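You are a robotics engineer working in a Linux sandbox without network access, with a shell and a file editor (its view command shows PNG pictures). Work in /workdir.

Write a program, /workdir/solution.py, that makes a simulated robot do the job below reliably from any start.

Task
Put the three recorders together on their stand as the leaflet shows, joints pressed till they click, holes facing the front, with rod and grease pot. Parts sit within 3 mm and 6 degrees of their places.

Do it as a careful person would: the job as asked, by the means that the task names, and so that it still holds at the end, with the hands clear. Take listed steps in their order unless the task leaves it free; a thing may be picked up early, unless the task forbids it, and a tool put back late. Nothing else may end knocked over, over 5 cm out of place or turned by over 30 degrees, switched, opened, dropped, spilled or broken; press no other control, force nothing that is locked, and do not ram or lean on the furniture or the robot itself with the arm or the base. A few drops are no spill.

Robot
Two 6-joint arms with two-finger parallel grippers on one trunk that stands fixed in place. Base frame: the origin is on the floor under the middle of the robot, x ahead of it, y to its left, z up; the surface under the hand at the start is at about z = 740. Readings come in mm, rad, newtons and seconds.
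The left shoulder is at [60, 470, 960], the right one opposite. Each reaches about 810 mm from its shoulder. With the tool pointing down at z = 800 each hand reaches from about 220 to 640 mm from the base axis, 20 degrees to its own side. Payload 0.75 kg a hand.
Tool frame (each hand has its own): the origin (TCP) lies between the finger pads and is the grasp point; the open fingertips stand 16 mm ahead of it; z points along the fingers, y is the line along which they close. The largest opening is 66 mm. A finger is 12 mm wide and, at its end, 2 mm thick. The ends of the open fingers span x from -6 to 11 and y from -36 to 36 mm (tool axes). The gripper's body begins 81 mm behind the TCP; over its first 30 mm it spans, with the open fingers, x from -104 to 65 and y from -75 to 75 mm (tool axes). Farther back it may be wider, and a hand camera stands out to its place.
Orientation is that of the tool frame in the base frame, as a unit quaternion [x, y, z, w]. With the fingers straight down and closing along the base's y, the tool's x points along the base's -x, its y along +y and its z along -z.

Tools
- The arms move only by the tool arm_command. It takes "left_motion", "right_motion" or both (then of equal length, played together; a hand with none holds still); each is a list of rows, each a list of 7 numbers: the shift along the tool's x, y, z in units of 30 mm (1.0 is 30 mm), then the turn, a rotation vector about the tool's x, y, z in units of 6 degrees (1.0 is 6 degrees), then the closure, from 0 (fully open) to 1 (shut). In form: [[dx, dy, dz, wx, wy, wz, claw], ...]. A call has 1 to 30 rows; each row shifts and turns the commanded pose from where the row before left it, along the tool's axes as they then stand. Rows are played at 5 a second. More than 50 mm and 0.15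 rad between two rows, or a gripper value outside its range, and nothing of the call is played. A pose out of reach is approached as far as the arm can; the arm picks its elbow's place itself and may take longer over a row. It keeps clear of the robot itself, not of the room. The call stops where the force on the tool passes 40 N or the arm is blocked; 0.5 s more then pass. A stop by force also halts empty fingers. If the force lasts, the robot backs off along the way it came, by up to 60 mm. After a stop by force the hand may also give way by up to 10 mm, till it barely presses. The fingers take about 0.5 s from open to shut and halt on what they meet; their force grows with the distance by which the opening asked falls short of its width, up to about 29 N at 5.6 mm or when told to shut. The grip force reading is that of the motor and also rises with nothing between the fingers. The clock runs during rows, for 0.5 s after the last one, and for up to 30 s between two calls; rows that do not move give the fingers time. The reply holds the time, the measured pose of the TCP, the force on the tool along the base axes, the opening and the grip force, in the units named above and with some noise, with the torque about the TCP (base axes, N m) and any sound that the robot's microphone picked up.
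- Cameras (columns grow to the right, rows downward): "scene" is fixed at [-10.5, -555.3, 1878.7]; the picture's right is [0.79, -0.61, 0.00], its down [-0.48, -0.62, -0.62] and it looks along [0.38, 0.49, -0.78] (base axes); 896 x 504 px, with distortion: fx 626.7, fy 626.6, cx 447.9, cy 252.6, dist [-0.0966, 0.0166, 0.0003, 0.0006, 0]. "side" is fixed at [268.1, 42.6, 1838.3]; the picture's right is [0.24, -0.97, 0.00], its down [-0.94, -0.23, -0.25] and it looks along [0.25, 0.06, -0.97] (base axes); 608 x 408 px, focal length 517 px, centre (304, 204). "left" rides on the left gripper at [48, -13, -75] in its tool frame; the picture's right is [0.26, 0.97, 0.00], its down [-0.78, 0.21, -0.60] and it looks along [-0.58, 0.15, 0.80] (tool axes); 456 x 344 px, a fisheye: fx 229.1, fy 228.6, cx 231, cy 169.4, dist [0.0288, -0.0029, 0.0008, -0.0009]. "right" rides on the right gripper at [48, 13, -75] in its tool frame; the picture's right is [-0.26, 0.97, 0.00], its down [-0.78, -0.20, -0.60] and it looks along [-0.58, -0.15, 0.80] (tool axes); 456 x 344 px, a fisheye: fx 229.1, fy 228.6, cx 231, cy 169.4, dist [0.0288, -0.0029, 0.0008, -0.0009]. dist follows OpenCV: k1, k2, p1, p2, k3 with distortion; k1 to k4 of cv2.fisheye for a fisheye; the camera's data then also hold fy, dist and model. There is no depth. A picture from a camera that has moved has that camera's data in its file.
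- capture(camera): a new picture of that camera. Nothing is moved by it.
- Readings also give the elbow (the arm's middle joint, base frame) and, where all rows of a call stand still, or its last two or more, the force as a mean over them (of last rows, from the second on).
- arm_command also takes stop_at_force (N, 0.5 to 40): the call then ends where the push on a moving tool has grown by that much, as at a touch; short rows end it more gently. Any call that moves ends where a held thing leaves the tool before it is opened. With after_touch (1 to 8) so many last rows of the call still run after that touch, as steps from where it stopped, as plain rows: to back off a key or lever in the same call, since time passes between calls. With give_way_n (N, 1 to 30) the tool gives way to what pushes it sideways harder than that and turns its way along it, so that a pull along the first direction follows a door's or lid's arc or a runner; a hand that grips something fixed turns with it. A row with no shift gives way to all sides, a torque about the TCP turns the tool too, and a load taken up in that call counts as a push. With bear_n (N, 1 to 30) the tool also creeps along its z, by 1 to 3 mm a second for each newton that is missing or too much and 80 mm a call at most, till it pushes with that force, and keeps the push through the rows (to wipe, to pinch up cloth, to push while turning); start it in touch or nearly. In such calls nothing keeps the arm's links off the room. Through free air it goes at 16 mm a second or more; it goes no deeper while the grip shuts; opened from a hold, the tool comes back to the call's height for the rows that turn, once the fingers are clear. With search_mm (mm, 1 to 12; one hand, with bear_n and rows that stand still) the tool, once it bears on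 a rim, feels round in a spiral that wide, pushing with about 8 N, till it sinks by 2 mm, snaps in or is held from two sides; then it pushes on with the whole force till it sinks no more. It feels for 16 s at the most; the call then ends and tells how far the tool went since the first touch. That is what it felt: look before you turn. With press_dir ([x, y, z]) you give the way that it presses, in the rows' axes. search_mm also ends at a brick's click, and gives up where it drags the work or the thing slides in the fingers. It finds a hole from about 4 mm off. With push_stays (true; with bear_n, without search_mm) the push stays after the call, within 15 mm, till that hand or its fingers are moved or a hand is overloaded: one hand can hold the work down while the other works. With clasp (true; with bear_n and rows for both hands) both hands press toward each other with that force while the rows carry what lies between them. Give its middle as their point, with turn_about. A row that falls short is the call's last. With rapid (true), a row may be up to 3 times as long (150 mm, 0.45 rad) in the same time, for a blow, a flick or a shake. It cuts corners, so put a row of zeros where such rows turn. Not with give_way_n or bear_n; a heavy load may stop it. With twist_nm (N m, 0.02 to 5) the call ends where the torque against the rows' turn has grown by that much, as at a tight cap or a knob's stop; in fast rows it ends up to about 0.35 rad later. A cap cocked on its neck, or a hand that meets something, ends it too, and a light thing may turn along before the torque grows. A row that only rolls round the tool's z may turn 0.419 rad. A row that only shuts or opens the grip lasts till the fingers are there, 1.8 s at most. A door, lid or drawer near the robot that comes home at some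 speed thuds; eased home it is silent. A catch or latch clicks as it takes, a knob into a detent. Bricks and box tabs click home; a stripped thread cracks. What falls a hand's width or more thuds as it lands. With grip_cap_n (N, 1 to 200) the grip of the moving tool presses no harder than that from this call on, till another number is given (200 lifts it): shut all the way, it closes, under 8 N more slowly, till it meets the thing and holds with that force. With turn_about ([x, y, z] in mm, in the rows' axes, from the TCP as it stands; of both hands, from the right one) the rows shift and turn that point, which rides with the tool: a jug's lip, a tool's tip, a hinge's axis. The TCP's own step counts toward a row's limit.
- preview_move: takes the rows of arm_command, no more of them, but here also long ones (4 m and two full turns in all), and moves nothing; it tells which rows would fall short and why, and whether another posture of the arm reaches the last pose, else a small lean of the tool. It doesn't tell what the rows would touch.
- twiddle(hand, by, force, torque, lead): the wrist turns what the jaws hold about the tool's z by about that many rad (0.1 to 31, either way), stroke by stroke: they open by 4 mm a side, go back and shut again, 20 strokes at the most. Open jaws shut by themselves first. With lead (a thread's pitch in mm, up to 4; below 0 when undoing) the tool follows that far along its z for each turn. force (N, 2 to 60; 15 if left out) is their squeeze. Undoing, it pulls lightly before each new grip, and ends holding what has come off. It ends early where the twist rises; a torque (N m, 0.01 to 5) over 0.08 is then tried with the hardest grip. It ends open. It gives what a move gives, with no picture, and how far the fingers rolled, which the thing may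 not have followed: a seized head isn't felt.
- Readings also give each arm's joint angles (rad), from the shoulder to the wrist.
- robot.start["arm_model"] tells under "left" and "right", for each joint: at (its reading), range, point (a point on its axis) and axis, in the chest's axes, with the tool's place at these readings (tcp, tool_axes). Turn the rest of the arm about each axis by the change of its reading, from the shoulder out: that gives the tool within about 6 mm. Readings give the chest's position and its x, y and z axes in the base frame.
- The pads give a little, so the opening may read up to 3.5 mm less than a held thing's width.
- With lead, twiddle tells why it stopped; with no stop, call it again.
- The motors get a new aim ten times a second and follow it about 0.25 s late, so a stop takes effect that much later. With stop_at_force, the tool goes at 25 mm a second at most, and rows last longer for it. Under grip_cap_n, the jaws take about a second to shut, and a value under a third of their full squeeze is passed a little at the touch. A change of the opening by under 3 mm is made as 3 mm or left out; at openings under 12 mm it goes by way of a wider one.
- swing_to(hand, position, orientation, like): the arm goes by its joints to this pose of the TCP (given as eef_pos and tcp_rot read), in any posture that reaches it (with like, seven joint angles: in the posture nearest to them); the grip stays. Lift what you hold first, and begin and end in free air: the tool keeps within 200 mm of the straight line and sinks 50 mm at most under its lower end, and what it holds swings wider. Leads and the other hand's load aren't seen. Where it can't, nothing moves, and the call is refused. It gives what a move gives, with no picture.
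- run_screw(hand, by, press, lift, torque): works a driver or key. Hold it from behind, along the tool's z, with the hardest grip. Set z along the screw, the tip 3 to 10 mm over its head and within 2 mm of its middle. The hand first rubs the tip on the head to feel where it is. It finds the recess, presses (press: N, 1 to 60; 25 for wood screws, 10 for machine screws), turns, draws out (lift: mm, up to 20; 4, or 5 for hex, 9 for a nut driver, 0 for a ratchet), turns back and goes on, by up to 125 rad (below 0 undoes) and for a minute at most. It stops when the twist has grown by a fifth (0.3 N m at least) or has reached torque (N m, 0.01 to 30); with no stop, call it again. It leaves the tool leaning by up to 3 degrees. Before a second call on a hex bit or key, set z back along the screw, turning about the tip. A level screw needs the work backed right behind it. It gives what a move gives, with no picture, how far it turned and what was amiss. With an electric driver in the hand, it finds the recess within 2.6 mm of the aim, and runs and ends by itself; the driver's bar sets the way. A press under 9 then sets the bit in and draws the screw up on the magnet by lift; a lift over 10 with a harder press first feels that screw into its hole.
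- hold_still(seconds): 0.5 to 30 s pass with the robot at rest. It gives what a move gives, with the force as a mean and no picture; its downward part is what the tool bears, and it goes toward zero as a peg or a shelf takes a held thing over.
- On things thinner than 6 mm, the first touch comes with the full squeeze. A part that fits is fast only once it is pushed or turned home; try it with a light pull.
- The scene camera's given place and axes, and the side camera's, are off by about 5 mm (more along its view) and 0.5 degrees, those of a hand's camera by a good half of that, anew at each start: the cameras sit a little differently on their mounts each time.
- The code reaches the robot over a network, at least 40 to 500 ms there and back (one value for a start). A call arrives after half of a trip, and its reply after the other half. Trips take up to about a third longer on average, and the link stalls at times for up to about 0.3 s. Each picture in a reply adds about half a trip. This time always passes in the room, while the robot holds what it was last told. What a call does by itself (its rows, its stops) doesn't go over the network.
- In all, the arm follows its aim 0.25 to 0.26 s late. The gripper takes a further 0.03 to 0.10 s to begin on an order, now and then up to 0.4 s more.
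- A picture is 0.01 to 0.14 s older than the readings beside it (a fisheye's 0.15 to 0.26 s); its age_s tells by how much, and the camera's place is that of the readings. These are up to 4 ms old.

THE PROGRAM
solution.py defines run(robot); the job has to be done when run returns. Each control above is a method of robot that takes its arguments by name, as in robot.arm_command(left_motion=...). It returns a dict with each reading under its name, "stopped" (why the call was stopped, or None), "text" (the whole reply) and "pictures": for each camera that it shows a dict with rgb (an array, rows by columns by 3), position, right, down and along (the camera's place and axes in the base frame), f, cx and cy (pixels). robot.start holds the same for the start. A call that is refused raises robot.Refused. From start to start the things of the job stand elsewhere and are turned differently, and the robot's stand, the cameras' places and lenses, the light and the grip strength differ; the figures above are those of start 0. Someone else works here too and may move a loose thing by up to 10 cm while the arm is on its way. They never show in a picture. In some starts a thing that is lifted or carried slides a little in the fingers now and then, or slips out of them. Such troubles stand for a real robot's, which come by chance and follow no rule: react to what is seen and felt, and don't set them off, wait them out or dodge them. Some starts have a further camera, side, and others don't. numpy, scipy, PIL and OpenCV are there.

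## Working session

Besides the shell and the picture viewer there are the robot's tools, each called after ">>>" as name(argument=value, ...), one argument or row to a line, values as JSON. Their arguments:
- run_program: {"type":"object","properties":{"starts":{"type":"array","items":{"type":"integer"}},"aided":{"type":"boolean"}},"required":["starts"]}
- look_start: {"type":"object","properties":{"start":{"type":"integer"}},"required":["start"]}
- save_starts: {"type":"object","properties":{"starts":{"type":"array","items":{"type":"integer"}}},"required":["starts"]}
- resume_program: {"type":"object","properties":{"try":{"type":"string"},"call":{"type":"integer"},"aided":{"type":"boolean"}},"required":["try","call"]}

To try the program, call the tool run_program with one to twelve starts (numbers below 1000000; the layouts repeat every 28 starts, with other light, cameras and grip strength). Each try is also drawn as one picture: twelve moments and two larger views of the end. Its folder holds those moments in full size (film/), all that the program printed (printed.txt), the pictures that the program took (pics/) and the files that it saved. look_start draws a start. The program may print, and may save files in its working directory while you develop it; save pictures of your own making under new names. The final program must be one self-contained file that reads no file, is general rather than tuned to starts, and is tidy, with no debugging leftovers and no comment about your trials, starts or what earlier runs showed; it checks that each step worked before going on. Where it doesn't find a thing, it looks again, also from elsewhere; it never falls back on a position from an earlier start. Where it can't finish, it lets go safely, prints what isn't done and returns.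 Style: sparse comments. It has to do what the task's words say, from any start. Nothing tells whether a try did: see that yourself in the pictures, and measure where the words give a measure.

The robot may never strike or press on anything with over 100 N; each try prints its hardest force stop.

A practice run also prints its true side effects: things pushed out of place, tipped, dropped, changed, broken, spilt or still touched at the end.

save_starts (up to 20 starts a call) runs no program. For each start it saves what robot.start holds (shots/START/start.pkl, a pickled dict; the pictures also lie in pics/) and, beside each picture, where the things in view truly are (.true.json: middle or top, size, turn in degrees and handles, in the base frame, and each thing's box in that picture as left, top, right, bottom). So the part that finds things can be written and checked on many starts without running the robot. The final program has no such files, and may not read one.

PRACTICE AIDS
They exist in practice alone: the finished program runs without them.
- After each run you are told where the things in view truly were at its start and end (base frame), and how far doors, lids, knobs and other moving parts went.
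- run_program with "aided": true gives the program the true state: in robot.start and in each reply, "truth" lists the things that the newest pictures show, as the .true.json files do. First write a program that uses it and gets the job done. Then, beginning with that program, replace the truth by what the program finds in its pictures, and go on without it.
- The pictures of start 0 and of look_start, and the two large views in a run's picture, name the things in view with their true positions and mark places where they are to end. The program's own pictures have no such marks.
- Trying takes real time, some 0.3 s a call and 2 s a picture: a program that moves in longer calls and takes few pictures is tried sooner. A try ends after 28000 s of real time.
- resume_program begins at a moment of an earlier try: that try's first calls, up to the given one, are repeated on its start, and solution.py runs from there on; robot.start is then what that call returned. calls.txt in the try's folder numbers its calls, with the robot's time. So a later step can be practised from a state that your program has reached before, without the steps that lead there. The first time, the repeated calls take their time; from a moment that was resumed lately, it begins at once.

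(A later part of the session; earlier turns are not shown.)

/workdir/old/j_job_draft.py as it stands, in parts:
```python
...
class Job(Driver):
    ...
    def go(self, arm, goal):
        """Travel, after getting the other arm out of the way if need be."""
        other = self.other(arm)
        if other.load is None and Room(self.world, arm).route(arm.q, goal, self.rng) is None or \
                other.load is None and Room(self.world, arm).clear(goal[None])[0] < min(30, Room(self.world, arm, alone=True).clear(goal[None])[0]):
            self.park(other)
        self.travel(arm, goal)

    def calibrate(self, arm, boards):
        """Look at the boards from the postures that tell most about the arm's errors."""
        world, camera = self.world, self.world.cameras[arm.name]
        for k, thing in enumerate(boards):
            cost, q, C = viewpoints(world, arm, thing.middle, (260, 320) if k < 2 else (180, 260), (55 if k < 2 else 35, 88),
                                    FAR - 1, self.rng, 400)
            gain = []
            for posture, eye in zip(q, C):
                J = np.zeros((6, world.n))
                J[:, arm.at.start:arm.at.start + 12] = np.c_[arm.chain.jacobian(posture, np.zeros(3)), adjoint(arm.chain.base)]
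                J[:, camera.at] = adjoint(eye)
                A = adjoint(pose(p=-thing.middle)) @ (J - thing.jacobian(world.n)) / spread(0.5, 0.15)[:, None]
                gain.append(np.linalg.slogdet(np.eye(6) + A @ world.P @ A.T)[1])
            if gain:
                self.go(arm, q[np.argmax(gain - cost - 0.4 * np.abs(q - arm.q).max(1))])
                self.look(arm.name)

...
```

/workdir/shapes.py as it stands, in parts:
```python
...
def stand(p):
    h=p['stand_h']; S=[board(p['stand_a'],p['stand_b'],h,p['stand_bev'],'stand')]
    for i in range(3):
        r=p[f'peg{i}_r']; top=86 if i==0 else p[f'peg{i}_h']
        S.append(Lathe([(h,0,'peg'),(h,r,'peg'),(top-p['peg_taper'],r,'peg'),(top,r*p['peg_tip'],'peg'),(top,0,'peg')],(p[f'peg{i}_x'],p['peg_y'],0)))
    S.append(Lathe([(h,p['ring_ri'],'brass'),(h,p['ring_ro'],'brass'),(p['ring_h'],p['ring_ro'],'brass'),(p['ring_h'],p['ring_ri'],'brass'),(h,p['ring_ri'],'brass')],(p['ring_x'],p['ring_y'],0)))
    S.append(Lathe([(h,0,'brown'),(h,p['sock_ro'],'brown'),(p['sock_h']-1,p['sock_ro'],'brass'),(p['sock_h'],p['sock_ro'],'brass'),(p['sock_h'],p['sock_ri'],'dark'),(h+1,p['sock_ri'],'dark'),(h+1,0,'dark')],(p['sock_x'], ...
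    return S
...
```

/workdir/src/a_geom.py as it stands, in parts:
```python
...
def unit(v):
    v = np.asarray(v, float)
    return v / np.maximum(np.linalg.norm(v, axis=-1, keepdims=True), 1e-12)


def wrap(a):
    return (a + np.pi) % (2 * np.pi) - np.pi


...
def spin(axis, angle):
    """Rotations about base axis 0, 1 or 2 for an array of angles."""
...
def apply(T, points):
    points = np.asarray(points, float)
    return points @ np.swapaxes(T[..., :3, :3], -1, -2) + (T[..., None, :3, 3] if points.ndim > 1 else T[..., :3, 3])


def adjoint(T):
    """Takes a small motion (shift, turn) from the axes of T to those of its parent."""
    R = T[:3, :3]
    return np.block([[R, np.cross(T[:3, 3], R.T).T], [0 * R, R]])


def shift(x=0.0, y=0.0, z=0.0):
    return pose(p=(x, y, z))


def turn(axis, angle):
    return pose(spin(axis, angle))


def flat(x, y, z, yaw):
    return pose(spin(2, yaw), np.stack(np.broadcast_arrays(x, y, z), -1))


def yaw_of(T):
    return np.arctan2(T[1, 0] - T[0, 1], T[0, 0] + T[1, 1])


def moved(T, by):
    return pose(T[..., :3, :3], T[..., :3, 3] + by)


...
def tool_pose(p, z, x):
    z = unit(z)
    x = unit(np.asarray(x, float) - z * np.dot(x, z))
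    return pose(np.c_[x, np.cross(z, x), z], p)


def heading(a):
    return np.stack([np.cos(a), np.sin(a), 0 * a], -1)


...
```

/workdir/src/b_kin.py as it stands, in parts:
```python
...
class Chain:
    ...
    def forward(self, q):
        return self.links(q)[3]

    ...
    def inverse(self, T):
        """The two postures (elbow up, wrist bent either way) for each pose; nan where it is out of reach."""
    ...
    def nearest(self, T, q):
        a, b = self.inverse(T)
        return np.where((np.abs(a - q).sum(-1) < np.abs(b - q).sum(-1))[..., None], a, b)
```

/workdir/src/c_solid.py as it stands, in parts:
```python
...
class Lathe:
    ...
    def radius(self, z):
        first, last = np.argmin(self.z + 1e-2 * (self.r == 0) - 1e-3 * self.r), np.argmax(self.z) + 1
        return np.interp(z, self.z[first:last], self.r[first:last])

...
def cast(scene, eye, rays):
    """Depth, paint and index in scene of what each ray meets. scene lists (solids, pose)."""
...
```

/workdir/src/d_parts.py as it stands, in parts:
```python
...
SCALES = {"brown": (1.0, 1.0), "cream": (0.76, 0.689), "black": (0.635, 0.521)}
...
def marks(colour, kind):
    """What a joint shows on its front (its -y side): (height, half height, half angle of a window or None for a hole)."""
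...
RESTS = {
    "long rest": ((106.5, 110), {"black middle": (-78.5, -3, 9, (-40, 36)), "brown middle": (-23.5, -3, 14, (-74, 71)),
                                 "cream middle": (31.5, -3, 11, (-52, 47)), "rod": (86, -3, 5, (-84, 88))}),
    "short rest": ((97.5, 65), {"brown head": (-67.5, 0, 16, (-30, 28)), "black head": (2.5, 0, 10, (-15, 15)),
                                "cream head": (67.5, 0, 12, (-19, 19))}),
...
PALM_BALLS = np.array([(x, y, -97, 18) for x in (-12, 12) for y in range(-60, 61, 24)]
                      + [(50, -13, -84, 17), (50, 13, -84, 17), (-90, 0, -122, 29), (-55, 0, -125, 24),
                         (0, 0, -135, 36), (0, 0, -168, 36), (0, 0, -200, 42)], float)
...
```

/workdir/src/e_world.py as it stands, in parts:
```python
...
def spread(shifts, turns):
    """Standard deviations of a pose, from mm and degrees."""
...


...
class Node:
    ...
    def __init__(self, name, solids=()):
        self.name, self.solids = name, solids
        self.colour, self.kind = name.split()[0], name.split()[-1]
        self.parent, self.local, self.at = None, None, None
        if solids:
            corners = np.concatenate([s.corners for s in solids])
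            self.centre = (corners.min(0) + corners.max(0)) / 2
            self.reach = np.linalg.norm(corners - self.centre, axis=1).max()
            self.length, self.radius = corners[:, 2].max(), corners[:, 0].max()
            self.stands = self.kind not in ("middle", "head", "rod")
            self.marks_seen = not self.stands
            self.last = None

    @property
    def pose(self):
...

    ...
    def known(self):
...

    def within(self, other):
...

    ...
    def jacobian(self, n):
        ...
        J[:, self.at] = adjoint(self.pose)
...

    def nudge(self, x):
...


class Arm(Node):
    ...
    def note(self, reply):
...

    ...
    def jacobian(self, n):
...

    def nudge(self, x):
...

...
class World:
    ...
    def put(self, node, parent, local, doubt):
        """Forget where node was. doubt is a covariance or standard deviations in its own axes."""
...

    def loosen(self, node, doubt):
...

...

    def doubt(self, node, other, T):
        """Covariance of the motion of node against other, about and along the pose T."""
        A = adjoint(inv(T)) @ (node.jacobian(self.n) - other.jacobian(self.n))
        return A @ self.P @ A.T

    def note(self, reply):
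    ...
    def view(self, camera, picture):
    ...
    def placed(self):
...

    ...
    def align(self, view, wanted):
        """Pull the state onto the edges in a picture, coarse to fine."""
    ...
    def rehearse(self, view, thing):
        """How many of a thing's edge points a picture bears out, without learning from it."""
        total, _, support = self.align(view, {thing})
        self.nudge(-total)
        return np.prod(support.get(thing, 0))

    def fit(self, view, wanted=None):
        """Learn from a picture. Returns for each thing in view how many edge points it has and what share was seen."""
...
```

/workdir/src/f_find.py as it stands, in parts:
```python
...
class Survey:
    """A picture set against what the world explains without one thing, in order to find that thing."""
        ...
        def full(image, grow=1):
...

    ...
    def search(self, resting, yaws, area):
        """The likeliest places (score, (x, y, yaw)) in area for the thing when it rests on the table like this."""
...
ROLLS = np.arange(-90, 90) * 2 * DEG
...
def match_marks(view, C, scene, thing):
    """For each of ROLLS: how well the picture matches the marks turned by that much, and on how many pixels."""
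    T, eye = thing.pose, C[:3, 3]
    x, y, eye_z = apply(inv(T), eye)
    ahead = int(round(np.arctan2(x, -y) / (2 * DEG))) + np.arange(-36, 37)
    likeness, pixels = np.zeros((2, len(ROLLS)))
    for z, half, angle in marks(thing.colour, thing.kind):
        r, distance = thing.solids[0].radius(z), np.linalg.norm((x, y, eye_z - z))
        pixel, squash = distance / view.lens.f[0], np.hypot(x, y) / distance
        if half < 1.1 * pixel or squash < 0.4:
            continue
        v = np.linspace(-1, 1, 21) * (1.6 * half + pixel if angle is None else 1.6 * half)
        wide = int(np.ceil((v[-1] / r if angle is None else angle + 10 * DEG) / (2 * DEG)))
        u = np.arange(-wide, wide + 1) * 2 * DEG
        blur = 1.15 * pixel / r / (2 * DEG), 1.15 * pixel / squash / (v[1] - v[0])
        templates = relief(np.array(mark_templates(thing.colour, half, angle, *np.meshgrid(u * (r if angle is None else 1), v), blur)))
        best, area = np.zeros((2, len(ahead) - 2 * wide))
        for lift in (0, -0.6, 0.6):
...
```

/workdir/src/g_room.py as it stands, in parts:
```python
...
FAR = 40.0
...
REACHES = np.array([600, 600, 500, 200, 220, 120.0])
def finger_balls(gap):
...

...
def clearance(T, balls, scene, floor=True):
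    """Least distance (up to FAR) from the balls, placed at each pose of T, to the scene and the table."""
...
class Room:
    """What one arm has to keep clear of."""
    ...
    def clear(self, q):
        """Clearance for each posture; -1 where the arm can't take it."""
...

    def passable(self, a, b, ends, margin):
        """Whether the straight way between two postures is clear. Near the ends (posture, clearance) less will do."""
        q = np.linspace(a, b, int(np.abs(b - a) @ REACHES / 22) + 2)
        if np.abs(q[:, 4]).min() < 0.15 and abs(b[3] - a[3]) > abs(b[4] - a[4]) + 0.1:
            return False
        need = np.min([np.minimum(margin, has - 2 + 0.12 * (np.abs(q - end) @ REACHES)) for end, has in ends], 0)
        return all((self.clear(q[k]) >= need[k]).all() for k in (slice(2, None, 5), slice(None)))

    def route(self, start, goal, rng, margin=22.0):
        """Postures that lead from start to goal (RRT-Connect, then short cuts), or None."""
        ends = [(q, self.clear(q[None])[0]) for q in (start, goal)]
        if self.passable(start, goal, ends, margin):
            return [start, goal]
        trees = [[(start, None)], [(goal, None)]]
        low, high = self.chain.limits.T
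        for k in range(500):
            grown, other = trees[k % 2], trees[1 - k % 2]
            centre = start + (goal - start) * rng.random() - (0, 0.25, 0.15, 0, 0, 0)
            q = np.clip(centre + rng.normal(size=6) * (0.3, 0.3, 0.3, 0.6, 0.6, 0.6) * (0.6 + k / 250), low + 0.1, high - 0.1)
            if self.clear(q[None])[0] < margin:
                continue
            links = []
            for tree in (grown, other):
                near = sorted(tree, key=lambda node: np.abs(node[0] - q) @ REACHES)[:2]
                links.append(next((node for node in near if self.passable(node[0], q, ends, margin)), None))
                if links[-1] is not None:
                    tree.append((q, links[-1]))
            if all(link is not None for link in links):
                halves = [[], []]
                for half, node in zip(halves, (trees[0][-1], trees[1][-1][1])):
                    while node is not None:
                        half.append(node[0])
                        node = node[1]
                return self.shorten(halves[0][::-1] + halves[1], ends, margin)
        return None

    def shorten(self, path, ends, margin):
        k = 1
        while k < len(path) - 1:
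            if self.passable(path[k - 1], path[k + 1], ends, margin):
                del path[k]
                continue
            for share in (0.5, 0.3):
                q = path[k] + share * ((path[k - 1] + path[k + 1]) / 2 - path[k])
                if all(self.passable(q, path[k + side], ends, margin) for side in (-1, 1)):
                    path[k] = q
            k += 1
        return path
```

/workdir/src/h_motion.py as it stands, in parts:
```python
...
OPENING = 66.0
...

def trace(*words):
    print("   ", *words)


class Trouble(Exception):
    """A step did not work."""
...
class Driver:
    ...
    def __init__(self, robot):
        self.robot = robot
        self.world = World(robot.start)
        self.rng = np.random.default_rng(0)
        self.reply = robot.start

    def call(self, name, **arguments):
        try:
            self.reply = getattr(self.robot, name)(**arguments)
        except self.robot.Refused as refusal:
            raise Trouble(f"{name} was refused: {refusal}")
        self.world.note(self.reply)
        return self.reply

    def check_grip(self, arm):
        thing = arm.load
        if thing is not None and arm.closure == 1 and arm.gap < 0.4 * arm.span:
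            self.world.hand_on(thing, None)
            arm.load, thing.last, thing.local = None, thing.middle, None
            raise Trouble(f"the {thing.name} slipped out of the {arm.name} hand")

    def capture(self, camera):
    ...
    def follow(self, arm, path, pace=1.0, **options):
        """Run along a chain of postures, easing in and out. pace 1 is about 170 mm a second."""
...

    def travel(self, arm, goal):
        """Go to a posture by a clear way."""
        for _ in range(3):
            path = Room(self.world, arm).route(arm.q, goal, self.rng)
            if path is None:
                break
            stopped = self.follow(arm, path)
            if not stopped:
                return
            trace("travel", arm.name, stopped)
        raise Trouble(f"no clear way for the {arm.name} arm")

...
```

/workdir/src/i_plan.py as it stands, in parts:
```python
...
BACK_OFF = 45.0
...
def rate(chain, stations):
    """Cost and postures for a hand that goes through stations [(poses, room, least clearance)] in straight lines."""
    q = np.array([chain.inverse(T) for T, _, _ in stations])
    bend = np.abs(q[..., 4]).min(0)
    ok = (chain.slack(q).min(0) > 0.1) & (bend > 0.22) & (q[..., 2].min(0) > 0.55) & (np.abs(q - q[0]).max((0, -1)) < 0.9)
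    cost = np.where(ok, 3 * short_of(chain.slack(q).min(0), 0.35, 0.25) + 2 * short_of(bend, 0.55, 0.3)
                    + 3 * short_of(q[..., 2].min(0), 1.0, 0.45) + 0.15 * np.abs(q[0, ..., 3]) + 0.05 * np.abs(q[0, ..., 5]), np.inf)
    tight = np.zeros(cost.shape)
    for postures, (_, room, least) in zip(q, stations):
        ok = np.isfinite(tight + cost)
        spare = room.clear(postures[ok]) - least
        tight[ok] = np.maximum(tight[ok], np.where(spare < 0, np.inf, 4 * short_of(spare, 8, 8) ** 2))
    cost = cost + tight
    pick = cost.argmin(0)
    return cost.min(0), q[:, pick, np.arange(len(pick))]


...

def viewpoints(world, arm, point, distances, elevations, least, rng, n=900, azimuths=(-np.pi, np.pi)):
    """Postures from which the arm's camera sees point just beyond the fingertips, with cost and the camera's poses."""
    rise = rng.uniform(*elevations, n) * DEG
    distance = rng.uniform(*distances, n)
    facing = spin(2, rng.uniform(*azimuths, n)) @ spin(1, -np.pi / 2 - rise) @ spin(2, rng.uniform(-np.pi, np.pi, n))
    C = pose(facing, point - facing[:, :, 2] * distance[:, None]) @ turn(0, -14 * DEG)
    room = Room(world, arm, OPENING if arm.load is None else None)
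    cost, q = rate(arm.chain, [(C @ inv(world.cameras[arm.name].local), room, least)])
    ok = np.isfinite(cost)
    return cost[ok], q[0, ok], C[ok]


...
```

View /workdir/v/a.png

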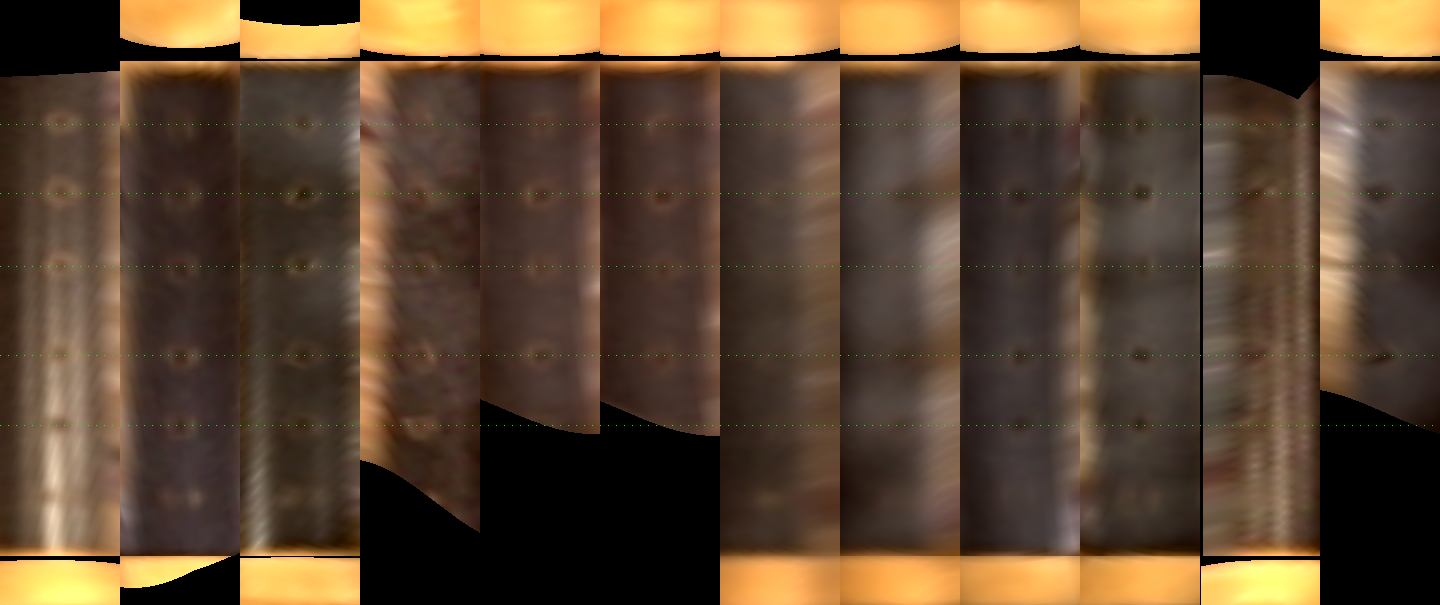

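```bash
cd /workdir; cp -r src old/src1; python3 - <<'E'
import re
def sub(path,a,b,n=1):
    s=open(path).read(); assert s.count(a)>=1,(path,a); open(path,'w').write(s.replace(a,b) if n==0 else s.replace(a,b,n))

# ---- world
p='src/e_world.py'
sub(p,'''            self.marks_seen = not self.stands
            self.last = None
''','''            self.last, self.fallen, self.doubted = None, False, False
            self.belief = None
''')
sub(p,'''    def doubt(self, node, other, T):''','''    def reframe(self, thing, roll):
        """Turn a round thing's own axes; the thing stays as it is."""
        A = adjoint(turn(2, -roll))
        thing.local = thing.local @ turn(2, roll)
        self.P[thing.at] = A @ self.P[thing.at]
        self.P[:, thing.at] = self.P[:, thing.at] @ A.T

    def learn_roll(self, thing, camera, roll, noise):
        h = (adjoint(inv(thing.pose)) @ (thing.jacobian(self.n) - camera.jacobian(self.n)))[5]
        if roll ** 2 > 6 * (h @ self.P @ h + noise ** 2):
            self.loosen(thing, np.r_[np.zeros(5), roll])
        gain = self.P @ h / (h @ self.P @ h + noise ** 2)
        self.P -= np.outer(gain, h @ self.P)
        self.nudge(gain * roll)

    def doubt(self, node, other, T):''')

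p='src/f_find.py'
sub(p,"if half < 1.1 * pixel or squash < 0.4:","if half < (2.0 if thing.colour == \"black\" else 1.1) * pixel or squash < 0.4:")

# ---- routing
p='src/g_room.py'
s=open(p).read()
a=s.index("    def passable("); b=s.index("    def shorten(")
s=s[:a]+'''    def passable(self, a, b, ends, margin):
        """Whether the straight way between two postures is clear. Near the ends (posture, clearance) less will do."""
        q = np.linspace(a, b, int(np.abs(b - a) @ REACHES / 22) + 2)
        if np.abs(q[:, 4]).min() < 0.15 and abs(b[3] - a[3]) > abs(b[4] - a[4]) + 0.1:
            return False
        need = np.min([np.minimum(margin, has - 2 + 0.004 * margin * (np.abs(q - end) @ REACHES)) for end, has in ends], 0)
        return all((self.clear(q[k]) >= need[k]).all() for k in (slice(-1, None, -5), slice(None)))

    def ways_out(self, q, ends, margin):
        """A tree of postures that take the hand up, back or sideways from q."""
        tree, T = [(q, None)], self.chain.forward(q)
        for way in (EZ, -T[:3, 2], unit(EZ - T[:3, 2]), T[:3, 0], -T[:3, 0]):
            node = tree[0]
            for far in (25, 55, 95, 150):
                step = self.chain.nearest(moved(T, way * far), node[0])
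                if not (np.abs(step - node[0]).max() < 0.6 and self.passable(node[0], step, ends, margin)):
                    break
                node = (step, node)
            if node is not tree[0]:
                tree.append(node)
        return tree

    def route(self, start, goal, rng, margin=22.0):
        """Postures that lead from start to goal (two trees grown till they meet, then short cuts), or None."""
        ends = [(q, self.clear(q[None])[0]) for q in (start, goal)]
        if self.passable(start, goal, ends, margin):
            return [start, goal]
        trees = [self.ways_out(q, ends, margin) for q in (start, goal)]
        tries = [node[0] for tree in trees for node in tree[1:]]
        low, high = self.chain.limits.T
        for k in range(300):
            a, b = (tree[rng.integers(len(tree))][0] for tree in trees)
            centre = a + (b - a) * rng.beta(0.7, 0.7) - rng.random() * np.array((0, 0.4, 0.25, 0, 0, 0))
            q = np.clip(centre + rng.normal(size=6) * (0.3, 0.3, 0.3, 0.6, 0.6, 0.6) * rng.uniform(0.2, 0.9 + k / 200), low + 0.1, high - 0.1)
            q = tries.pop() if tries else q
            if self.clear(q[None])[0] < margin:
                continue
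            links = []
            for tree in trees:
                near = sorted(tree, key=lambda node: np.abs(node[0] - q) @ REACHES)[:3]
                links.append(next((node for node in near if self.passable(node[0], q, ends, margin)), None))
                if links[-1] is not None:
                    tree.append((q, links[-1]))
            if all(link is not None for link in links):
                halves = [[], []]
                for half, node in zip(halves, (trees[0][-1], trees[1][-1][1])):
                    while node is not None:
                        half.append(node[0])
                        node = node[1]
                return self.shorten(halves[0][::-1] + halves[1], ends, margin)
        return self.route(start, goal, rng, 12.0) if margin > 12 else None

'''+s[b:]
open(p,'w').write(s)

p='src/h_motion.py'
sub(p,'''def trace(*words):
    print("   ", *words)
''','''def trace(*words):
    with open("dev.txt", "a") as f:
        print("   ", *words, file=f)
''')
sub(p,"        self.reply = robot.start\n","        self.reply, self.heard = robot.start, []\n")
sub(p,"        self.world.note(self.reply)\n","        self.world.note(self.reply)\n        if self.reply.get(\"heard\"):\n            self.heard.append(self.reply[\"heard\"])\n            trace(\"heard\", self.reply[\"heard\"])\n        if self.reply.get(\"stopped\"):\n            trace(\"STOPPED\", self.reply[\"stopped\"])\n")
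sub(p,"arm.load, thing.last, thing.local = None, thing.middle, None","arm.load, thing.last, thing.local, thing.fallen = None, thing.middle, None, True")
sub(p,'''    def travel(self, arm, goal):
        """Go to a posture by a clear way."""
        for _ in range(3):
            path = Room(self.world, arm).route(arm.q, goal, self.rng)
            if path is None:
                break
            stopped = self.follow(arm, path)
            if not stopped:
                return
            trace("travel", arm.name, stopped)
''','''    def travel(self, arm, goal, path=None):
        """Go to a posture by a clear way."""
        for _ in range(3):
            path = path or Room(self.world, arm).route(arm.q, goal, self.rng)
            if path is None:
                break
            stopped, path = self.follow(arm, path), None
            if not stopped:
                return
            trace("travel", arm.name, stopped)
''')

p='src/i_plan.py'
sub(p,"(np.abs(q - q[0]).max((0, -1)) < 0.9)","(np.abs(np.diff(q, axis=0)).max((0, -1), initial=0) < 0.9)")
s=open(p).read()
a=s.index("def viewpoints(")
s=s[:a]+'''def viewpoints(world, arm, point, distances, elevations, least, rng, n=900, azimuths=(-np.pi, np.pi), above=(14, 14)):
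    """Postures from which the arm's camera sees point so many degrees above the picture's middle: costs, postures, cameras."""
    rise = rng.uniform(*elevations, n) * DEG
    distance = rng.uniform(*distances, n)
    facing = spin(2, rng.uniform(*azimuths, n)) @ spin(1, -np.pi / 2 - rise) @ spin(2, rng.uniform(-np.pi, np.pi, n))
    C = pose(facing, point - facing[:, :, 2] * distance[:, None]) @ turn(0, -rng.uniform(*above, n) * DEG)
    room = Room(world, arm, OPENING if arm.load is None else None, alone=all(a.load is None for a in world.arms.values()))
    cost, q = rate(arm.chain, [(C @ inv(world.cameras[arm.name].local), room, least)])
    ok = np.isfinite(cost)
    return cost[ok], q[0, ok], C[ok]


def in_sight(world, arm, q, points, slack):
    """Which of the points nothing hides from the arm's camera at posture q, short of slack before them."""
    eye = apply(arm.chain.forward(q), world.cameras[arm.name].local[:3, 3])
    scene = [(t.solids, t.pose) for t in world.placed() if not t.within(arm)] + arm.scene(q)[:2]
    scene += [part for other in world.arms.values() if other is not arm and other.load for part in other.scene()]
    return cast(scene, eye, unit(points - eye))[0] > np.linalg.norm(points - eye, axis=1) - slack


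def turnings(world, arm, parts, part, grasps, by):
    """Rate the grasps by which the arm can turn part, and with it all parts, about its axis."""
    room, wide = (Room(world, arm, gap, skip=parts, alone=True) for gap in (grasps.opening, OPENING))
    T = [part.pose @ turn(2, a) @ grasps.poses for a in np.linspace(0, by, int(abs(by) / 0.4) + 2)]
    back = shift(z=-BACK_OFF)
    cost, q = rate(arm.chain, [(T[0] @ back, wide, 5), *[(each, room, 3) for each in T], (T[-1] @ back, wide, 5)])
    own = clearance(T[0], PALM_BALLS, [(t.solids, t.pose) for t in parts], floor=False)
    beside = clearance(T[0], finger_balls(grasps.opening), [(t.solids, t.pose) for t in parts if t is not part], floor=False)
    return np.where((own > 6) & (beside > 2), cost + grasps.cost, np.inf), q[0]
'''
open(p,'w').write(s)
E
cat > src/j_watch.py <<'E'
from i_plan import *

# ---------------------------------------------------------------- looking

BOARDS = ("leaflet", "long rest", "short rest", "stand")
LYING = pose(spin(0, -np.pi / 2))
SPOTS = ((480, 500), (480, -300), (480, 100), (380, 330), (380, -130), (620, 480), (620, -280), (400, 650), (400, -470), (650, 100))


class Watch(Driver):
    """Finds the things and keeps track of them."""

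    def __init__(self, robot):
        super().__init__(robot)
        self.things, self.arms = self.world.things, self.world.arms
        self.stand = self.things["stand"]
        self.fixed = sorted(set(self.world.cameras) - set(HANDS))
        self.view, self.read = None, set()

    def other(self, arm):
        return next(a for a in self.arms.values() if a is not arm)

    def free_arms(self):
        return [arm for arm in self.arms.values() if arm.load is None]

    def missing(self):
        return [t for t in sorted(self.things.values(), key=lambda t: -t.reach) if t.local is None]

    def park(self, arm):
        side = np.sign(arm.chain.base[1, 3])
        goal = arm.nominal.inverse(tool_pose((190, side * 250, 1090), -EZ, -heading(-side * 0.9)))[0]
        if np.abs(arm.q - goal).max() > 0.15:
            self.travel(arm, goal)

    def go(self, arm, goal):
        """Travel, after getting the other arm out of the way if need be."""
        other, path = self.other(arm), None
        if other.load is None:
            direct = np.linspace(arm.q, goal, 12)
            if (Room(self.world, arm).clear(direct) < np.minimum(30, Room(self.world, arm, alone=True).clear(direct)))[1:].any():
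                self.park(other)
            path = Room(self.world, arm).route(arm.q, goal, self.rng)
            if path is None:
                self.park(other)
        self.travel(arm, goal, path)

    def candidates(self, survey, area):
        """Likely poses of a thing on the table, each with its score and doubt."""
        thing, found = survey.thing, []
        yaws = np.arange(-120, -59, 10) if thing.name == "leaflet" else np.arange(0, 360, 15)
        ways = [(np.eye(4), yaws if thing.name in BOARDS else [0], spread((6, 6, 0.05), (0.02, 0.02, 3)))] if thing.stands else []
        if thing.fallen:
            ways.append((shift(0, -thing.length / 2, 0.9 * thing.radius) @ LYING, yaws, spread((6, 6, 2), (4, 0.1, 4))))
        for resting, yaws, doubt in ways:
            A = adjoint(inv(resting))
            for score, (x, y, yaw) in survey.search(resting, np.array(yaws) * DEG, area):
                found.append((score, flat(x, y, TABLE_Z, yaw) @ resting, A @ np.diag(doubt ** 2) @ A.T))
        found.sort(key=lambda f: -f[0])
        return [f for f in found[:3] if f[0] > max(0.15, found[0][0] - 0.15)]

    def locate(self, view, thing, area=None):
        """Search a picture for a thing on the table, and put it there if its edges bear that out."""
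        world, survey = self.world, Survey(self.world, view, thing)
        area = area or (((720, 960), (-150, 450)) if thing.name == "leaflet" else ((270, 800), (-540, 740)))
        found = self.candidates(survey, area)
        if found and thing.local is None:
            thing.last = found[0][1][:3, 3]
        if view.camera in self.fixed and thing.name not in BOARDS and not thing.known:
            trace("hint", view.camera, thing.name, [(round(f[0], 2), f[1][:2, 3]) for f in found])
            return False
        if thing is self.stand:
            found = [(score, T @ turn(2, a), doubt) for score, T, doubt in found[:2] for a in (0, np.pi)]
        before = thing.parent, thing.local, world.P.copy()
        rating, least = (survey.rating(thing.pose), np.prod(world.rehearse(view, thing))) if thing.known else (-1, 0)
        best = None
        for score, T, doubt in found:
            world.put(thing, None, T, doubt)
            count, share = world.rehearse(view, thing)
            trace("locate", view.camera, thing.name, "%.2f" % score, T[:2, 3], "%.0f" % (yaw_of(T) / DEG), count, "%.2f" % share, "was %.2f %.0f" % (rating, least))
            enough = 0.7 if thing.name == "leaflet" else 0.9
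            if score > rating + 0.15 and score + share > enough and share >= 0.35 and count >= 12 and count * share > least:
                best, least = (T, doubt), count * share
        thing.parent, thing.local, world.P = before
        if best is None:
            return False
        world.put(thing, None, *best)
        world.fit(view, {t for t in world.placed() if t.within(thing)})
        thing.doubted = False
        if thing.colour in SCALES:
            thing.belief = np.full(len(ROLLS), 1 / len(ROLLS))
        return True

    def face_round(self, view):
        """The stand's board looks the same from both ends: let its pegs decide."""
        borne = []
        for _ in range(2):
            self.stand.local = self.stand.local @ turn(2, np.pi)
            borne.append(self.world.rehearse(view, self.stand))
        trace("face", borne)
        if np.prod(borne[0]) > np.prod(borne[1]) + 6 and borne[0][1] > 0.5:
            self.world.put(self.stand, None, self.stand.local @ turn(2, np.pi), spread((4, 4, 0.05), (0.02, 0.02, 2)))
            self.world.fit(view, {self.stand})

    def look(self, camera):
        """Take a picture and learn from it. Returns the things whose edges it bore out."""
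        self.view = view = self.capture(camera)
        report = self.world.fit(view)
        for thing, (count, share) in list(report.items()):
            if share >= 0.35 and count >= 25:
                thing.doubted = False
            elif count < 25 or not thing.known:
                continue
            elif thing.parent in self.arms.values():
                before = self.world.P.copy()
                self.unsettle(thing, 5)
                report.update(self.world.fit(view, {thing}))
                if report[thing][1] < 0.35:
                    self.world.P = before
            elif thing is self.stand or thing.name != "leaflet" and not thing.within(self.stand):
                self.recheck(view, thing)
        seen = {thing for thing, (count, share) in report.items() if share >= 0.35 and count >= 12 and thing.known}
        self.read = {thing for thing in seen if camera in HANDS and thing.colour in SCALES and self.read_marks(view, thing)}
        return seen

    def recheck(self, view, thing):
        """A loose thing's edges weren't found: see whether it has been moved."""
        rating = Survey(self.world, view, thing).rating(thing.pose)
        trace("recheck", thing.name, round(rating, 2))
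        x, y, _ = thing.middle
        if thing.parent is None and rating < 0.35:
            thing.doubted |= rating < 0.1
            self.locate(view, thing, ((x - 125, x + 125), (y - 125, y + 125)))
        elif rating < -0.3 and not thing.parent.doubted:
            thing.doubted = True

    def unsettle(self, thing, by):
        """Allow for a held thing having slid in the fingers."""
        A = adjoint(inv(thing.local))
        self.world.loosen(thing, A @ np.diag((by * spread((1.0, 0.2, 1.0), (0.4, 1.2, 0.4))) ** 2) @ A.T)
        self.world.loosen(thing, spread(0, (0, 0, 2 * by)))

    def read_marks(self, view, thing):
        """Learn from a joint's holes which way it faces. thing.belief holds the odds until they are first found."""
        camera = self.world.cameras[view.camera]
        likeness, pixels = match_marks(view, camera.pose, self.world.scene(view.camera), thing)
        evidence = np.clip(25 * (likeness - 0.5), -3, 12) * np.minimum(pixels / 100, 1)
        if thing.belief is None:
            width = np.sqrt(self.world.doubt(thing, camera, thing.pose)[5, 5]) + 1.5 * DEG
            odds = np.exp(evidence) * (np.exp(-0.5 * (ROLLS / width) ** 2) + 0.03 * np.exp(-np.abs(ROLLS) / (6 * DEG)))
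        else:
            odds = thing.belief = thing.belief * np.exp(evidence) / (thing.belief @ np.exp(evidence))
        around = (odds.argmax() + np.arange(-3, 4)) % len(ROLLS)
        k = around[likeness[around].argmax()]
        beside = [k - 1, k, (k + 1) % len(ROLLS)]
        a, b, c = likeness[beside]
        if pixels.max() > 60 and (thing.belief is not None or not thing.parent or "rest" not in thing.parent.name):
            trace("marks", thing.name, "px %.0f/%.0f at %.0f like %.2f odds %.2f" % (pixels[k], pixels.max(), ROLLS[k] / DEG, b, odds[around].sum() / odds.sum()))
        if evidence[k] < 3 or odds[around].sum() < 0.95 * odds.sum() or pixels[beside].min() < 0.5 * pixels[k] or b < max(a, c):
            return False
        roll = ROLLS[k] + (a - c) / (a - 2 * b + c - 1e-9) * DEG
        if thing.belief is not None:
            self.world.reframe(thing, roll)
            self.world.loosen(thing, spread(0, (0, 0, 10)))
            thing.belief, roll = None, 0.0
        self.world.learn_roll(thing, camera, roll, np.sqrt(0.5 + 225 / pixels[k]) * DEG)
        return True

    def face(self, thing):
        """Look closely at the side of an upright joint where its holes most likely are. False if no such view is to be had."""
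        belief = np.abs(ROLLS) < DEG if thing.belief is None else thing.belief
        heights = np.array([z for z, _, _ in marks(thing.colour, thing.kind)])
        radii = thing.solids[0].radius(heights)
        near = 125 if thing.kind == "head" else 125 * SCALES[thing.colour][0] + 25
        views = []
        for arm in self.free_arms():
            point = apply(thing.pose, EZ * self.rng.choice(heights[-3:]))
            cost, q, C = viewpoints(self.world, arm, point, (0.75 * near, 1.5 * near), (0, 48), 12, self.rng, 3000, above=(-15, 28))
            x, y, z = apply(inv(thing.pose), C[:, :3, 3] - point + thing.pose[:3, 3]).T
            side, distance = np.arctan2(x, -y), np.linalg.norm((x, y, z), axis=0)
            covered = belief / (1 + (wrap(ROLLS - side[:, None]) / (36 * DEG)) ** 4)
            sharp = np.minimum(near / distance, 1.15) ** 2 * np.hypot(x, y) / distance / (1 + 0.03 * cost + 0.03 * np.abs(q - arm.q).max(1))
            for k in np.argsort(-covered.sum(1) * sharp)[:25]:
                roll = side[k] + covered[k] @ wrap(ROLLS - side[k]) / covered[k].sum()
                points = np.concatenate([np.outer(radii, heading(roll + a - np.pi / 2)) + np.outer(heights + dz, EZ)
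                                         for a in (-0.4, 0, 0.4) for dz in (-4, 4)])
                shown = in_sight(self.world, arm, q[k], apply(thing.pose, points), 5).reshape(6, -1).all(0).mean()
                views.append((covered[k].sum() * sharp[k] * np.sqrt(shown), arm, q[k], distance[k], side[k] / DEG, np.arcsin(z[k] / distance[k]) / DEG))
        gain, arm, q, *info = max(views, key=lambda v: v[0], default=(0, None, None))
        trace("face", thing.name, "%.2f" % gain, arm and arm.name, np.round(info))
        if gain < (0.12 if thing.belief is None else 0.07):
            return False
        self.go(arm, q)
        self.look(arm.name)
        return True

    def roll_doubt(self, thing):
        return np.inf if thing.belief is not None else np.sqrt(self.world.doubt(thing, self.stand, thing.pose)[5, 5])

    def gauge(self, thing, within):
        """Look until it is known which way a joint faces; failing that, take the likeliest way. Returns whether it is known."""
        for k in range(7):
            if not thing.known or self.roll_doubt(thing) < within or k >= 3 and thing.belief is None or not self.face(thing):
                break
        if thing.known and thing.belief is not None:
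            k = np.argmax(1 / (1 + (wrap(ROLLS - ROLLS[:, None]) / (40 * DEG)) ** 2) @ thing.belief)
            self.world.reframe(thing, ROLLS[k])
            thing.belief = np.roll(thing.belief, len(ROLLS) // 2 - k)
        return thing.known and thing.belief is None

    def scan(self, camera, things):
        self.look(camera)
        for thing in things:
            if thing.local is None:
                self.locate(self.view, thing)

    def overlook(self, point):
        """Bring a hand's camera high over a point of the table. Returns that hand."""
        for arm in sorted(self.arms.values(), key=lambda a: np.linalg.norm(a.chain.base[:3, 3] - point) + 1e3 * (a.load is not None)):
            cost, q, _ = viewpoints(self.world, arm, np.r_[point[:2], TABLE_Z], (250, 380), (45, 88), FAR - 1, self.rng, 600, above=(14, 22))
            if len(q):
                self.go(arm, q[np.argmin(cost + 0.4 * np.abs(q - arm.q).max(1) + self.rng.uniform(0, 1, len(q)))])
                return arm
        return None

    def find(self, things):
        """Look for things until all are found: where a picture last hinted at them, and all over the table."""
        for k, spot in enumerate(SPOTS * 2):
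            lost = [t for t in things if t.local is None]
            if not lost:
                return
            if k % len(SPOTS) == 0 and any(t.last is None or k for t in lost):
                for camera in self.fixed:
                    self.scan(camera, lost)
            for thing in lost:
                if thing.local is None and thing.last is not None:
                    hint, thing.last = thing.last, None
                    arm = self.overlook(hint)
                    if arm:
                        self.scan(arm.name, lost)
            arm = any(t.local is None for t in lost) and self.overlook(np.r_[spot, TABLE_Z])
            if arm:
                self.scan(arm.name, lost)
        lost = [t.name for t in things if t.local is None]
        if lost:
            raise Trouble("not found: " + ", ".join(lost))

    def review(self):
        """Make sure of every thing that is missing or that a picture has cast doubt on."""
        for thing in sorted(self.world.placed(), key=lambda t: -t.reach):
            for _ in range(2):
                arm = thing.doubted and thing.known and self.overlook(thing.middle)
                if arm:
                    self.look(arm.name)
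            if thing.doubted and thing.known:
                trace("LOST", thing.name)
                thing.last, thing.fallen = thing.middle, thing.name not in BOARDS
                thing.parent, thing.local, thing.doubted = None, None, False
        self.find(self.missing())

    def calibrate(self, arm, boards, distances, elevations):
        """Look at the boards from the postures that tell most about the arm's errors."""
        world, camera = self.world, self.world.cameras[arm.name]
        for thing in boards:
            cost, q, C = viewpoints(world, arm, thing.middle, distances, elevations, FAR - 1, self.rng, 400)
            gain = []
            for posture, eye in zip(q, C):
                J = np.zeros((6, world.n))
                J[:, arm.at.start:arm.at.start + 12] = np.c_[arm.chain.jacobian(posture, np.zeros(3)), adjoint(arm.chain.base)]
                J[:, camera.at] = adjoint(eye)
                A = adjoint(pose(p=-thing.middle)) @ (J - thing.jacobian(world.n)) / spread(0.5, 0.15)[:, None]
                gain.append(np.linalg.slogdet(np.eye(6) + A @ world.P @ A.T)[1])
            if gain:
                self.go(arm, q[np.argmax(gain - cost - 0.4 * np.abs(q - arm.q).max(1))])
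                self.look(arm.name)
                if thing is self.stand:
                    self.face_round(self.view)

    def survey(self):
        for arm in self.arms.values():
            self.park(arm)
        for camera in self.fixed:
            self.scan(camera, self.missing())
        self.find([self.things[name] for name in BOARDS])
        rests = {arm: self.things["short rest" if hand == "left" else "long rest"] for hand, arm in self.arms.items()}
        for arm, rest in rests.items():
            self.calibrate(arm, [rest, self.stand], (270, 330), (55, 88))
        self.review()
        for arm, rest in rests.items():
            self.calibrate(arm, [rest, self.stand, self.stand], (180, 260), (35, 88))
E
python3 - <<'E'
def sub(path,a,b,n=1):
    s=open(path).read(); assert s.count(a)>=1,(path,a); open(path,'w').write(s.replace(a,b,n))
sub('/workdir/src/e_world.py','''        """How many of a thing's edge points a picture bears out, without learning from it."""
        total, _, support = self.align(view, {thing})
        self.nudge(-total)
        return np.prod(support.get(thing, 0))''','''        """A thing's edge points in a picture and the share of them that is borne out, without learning from it."""
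        states = [(node, dict(vars(node))) for node in self.nodes + [arm.chain for arm in self.arms.values()]]
        support = self.align(view, {thing})[2]
        for node, state in states:
            vars(node).update(state)
        return support.get(thing, (0, 0))''')
E
```

```text
(no output)
```

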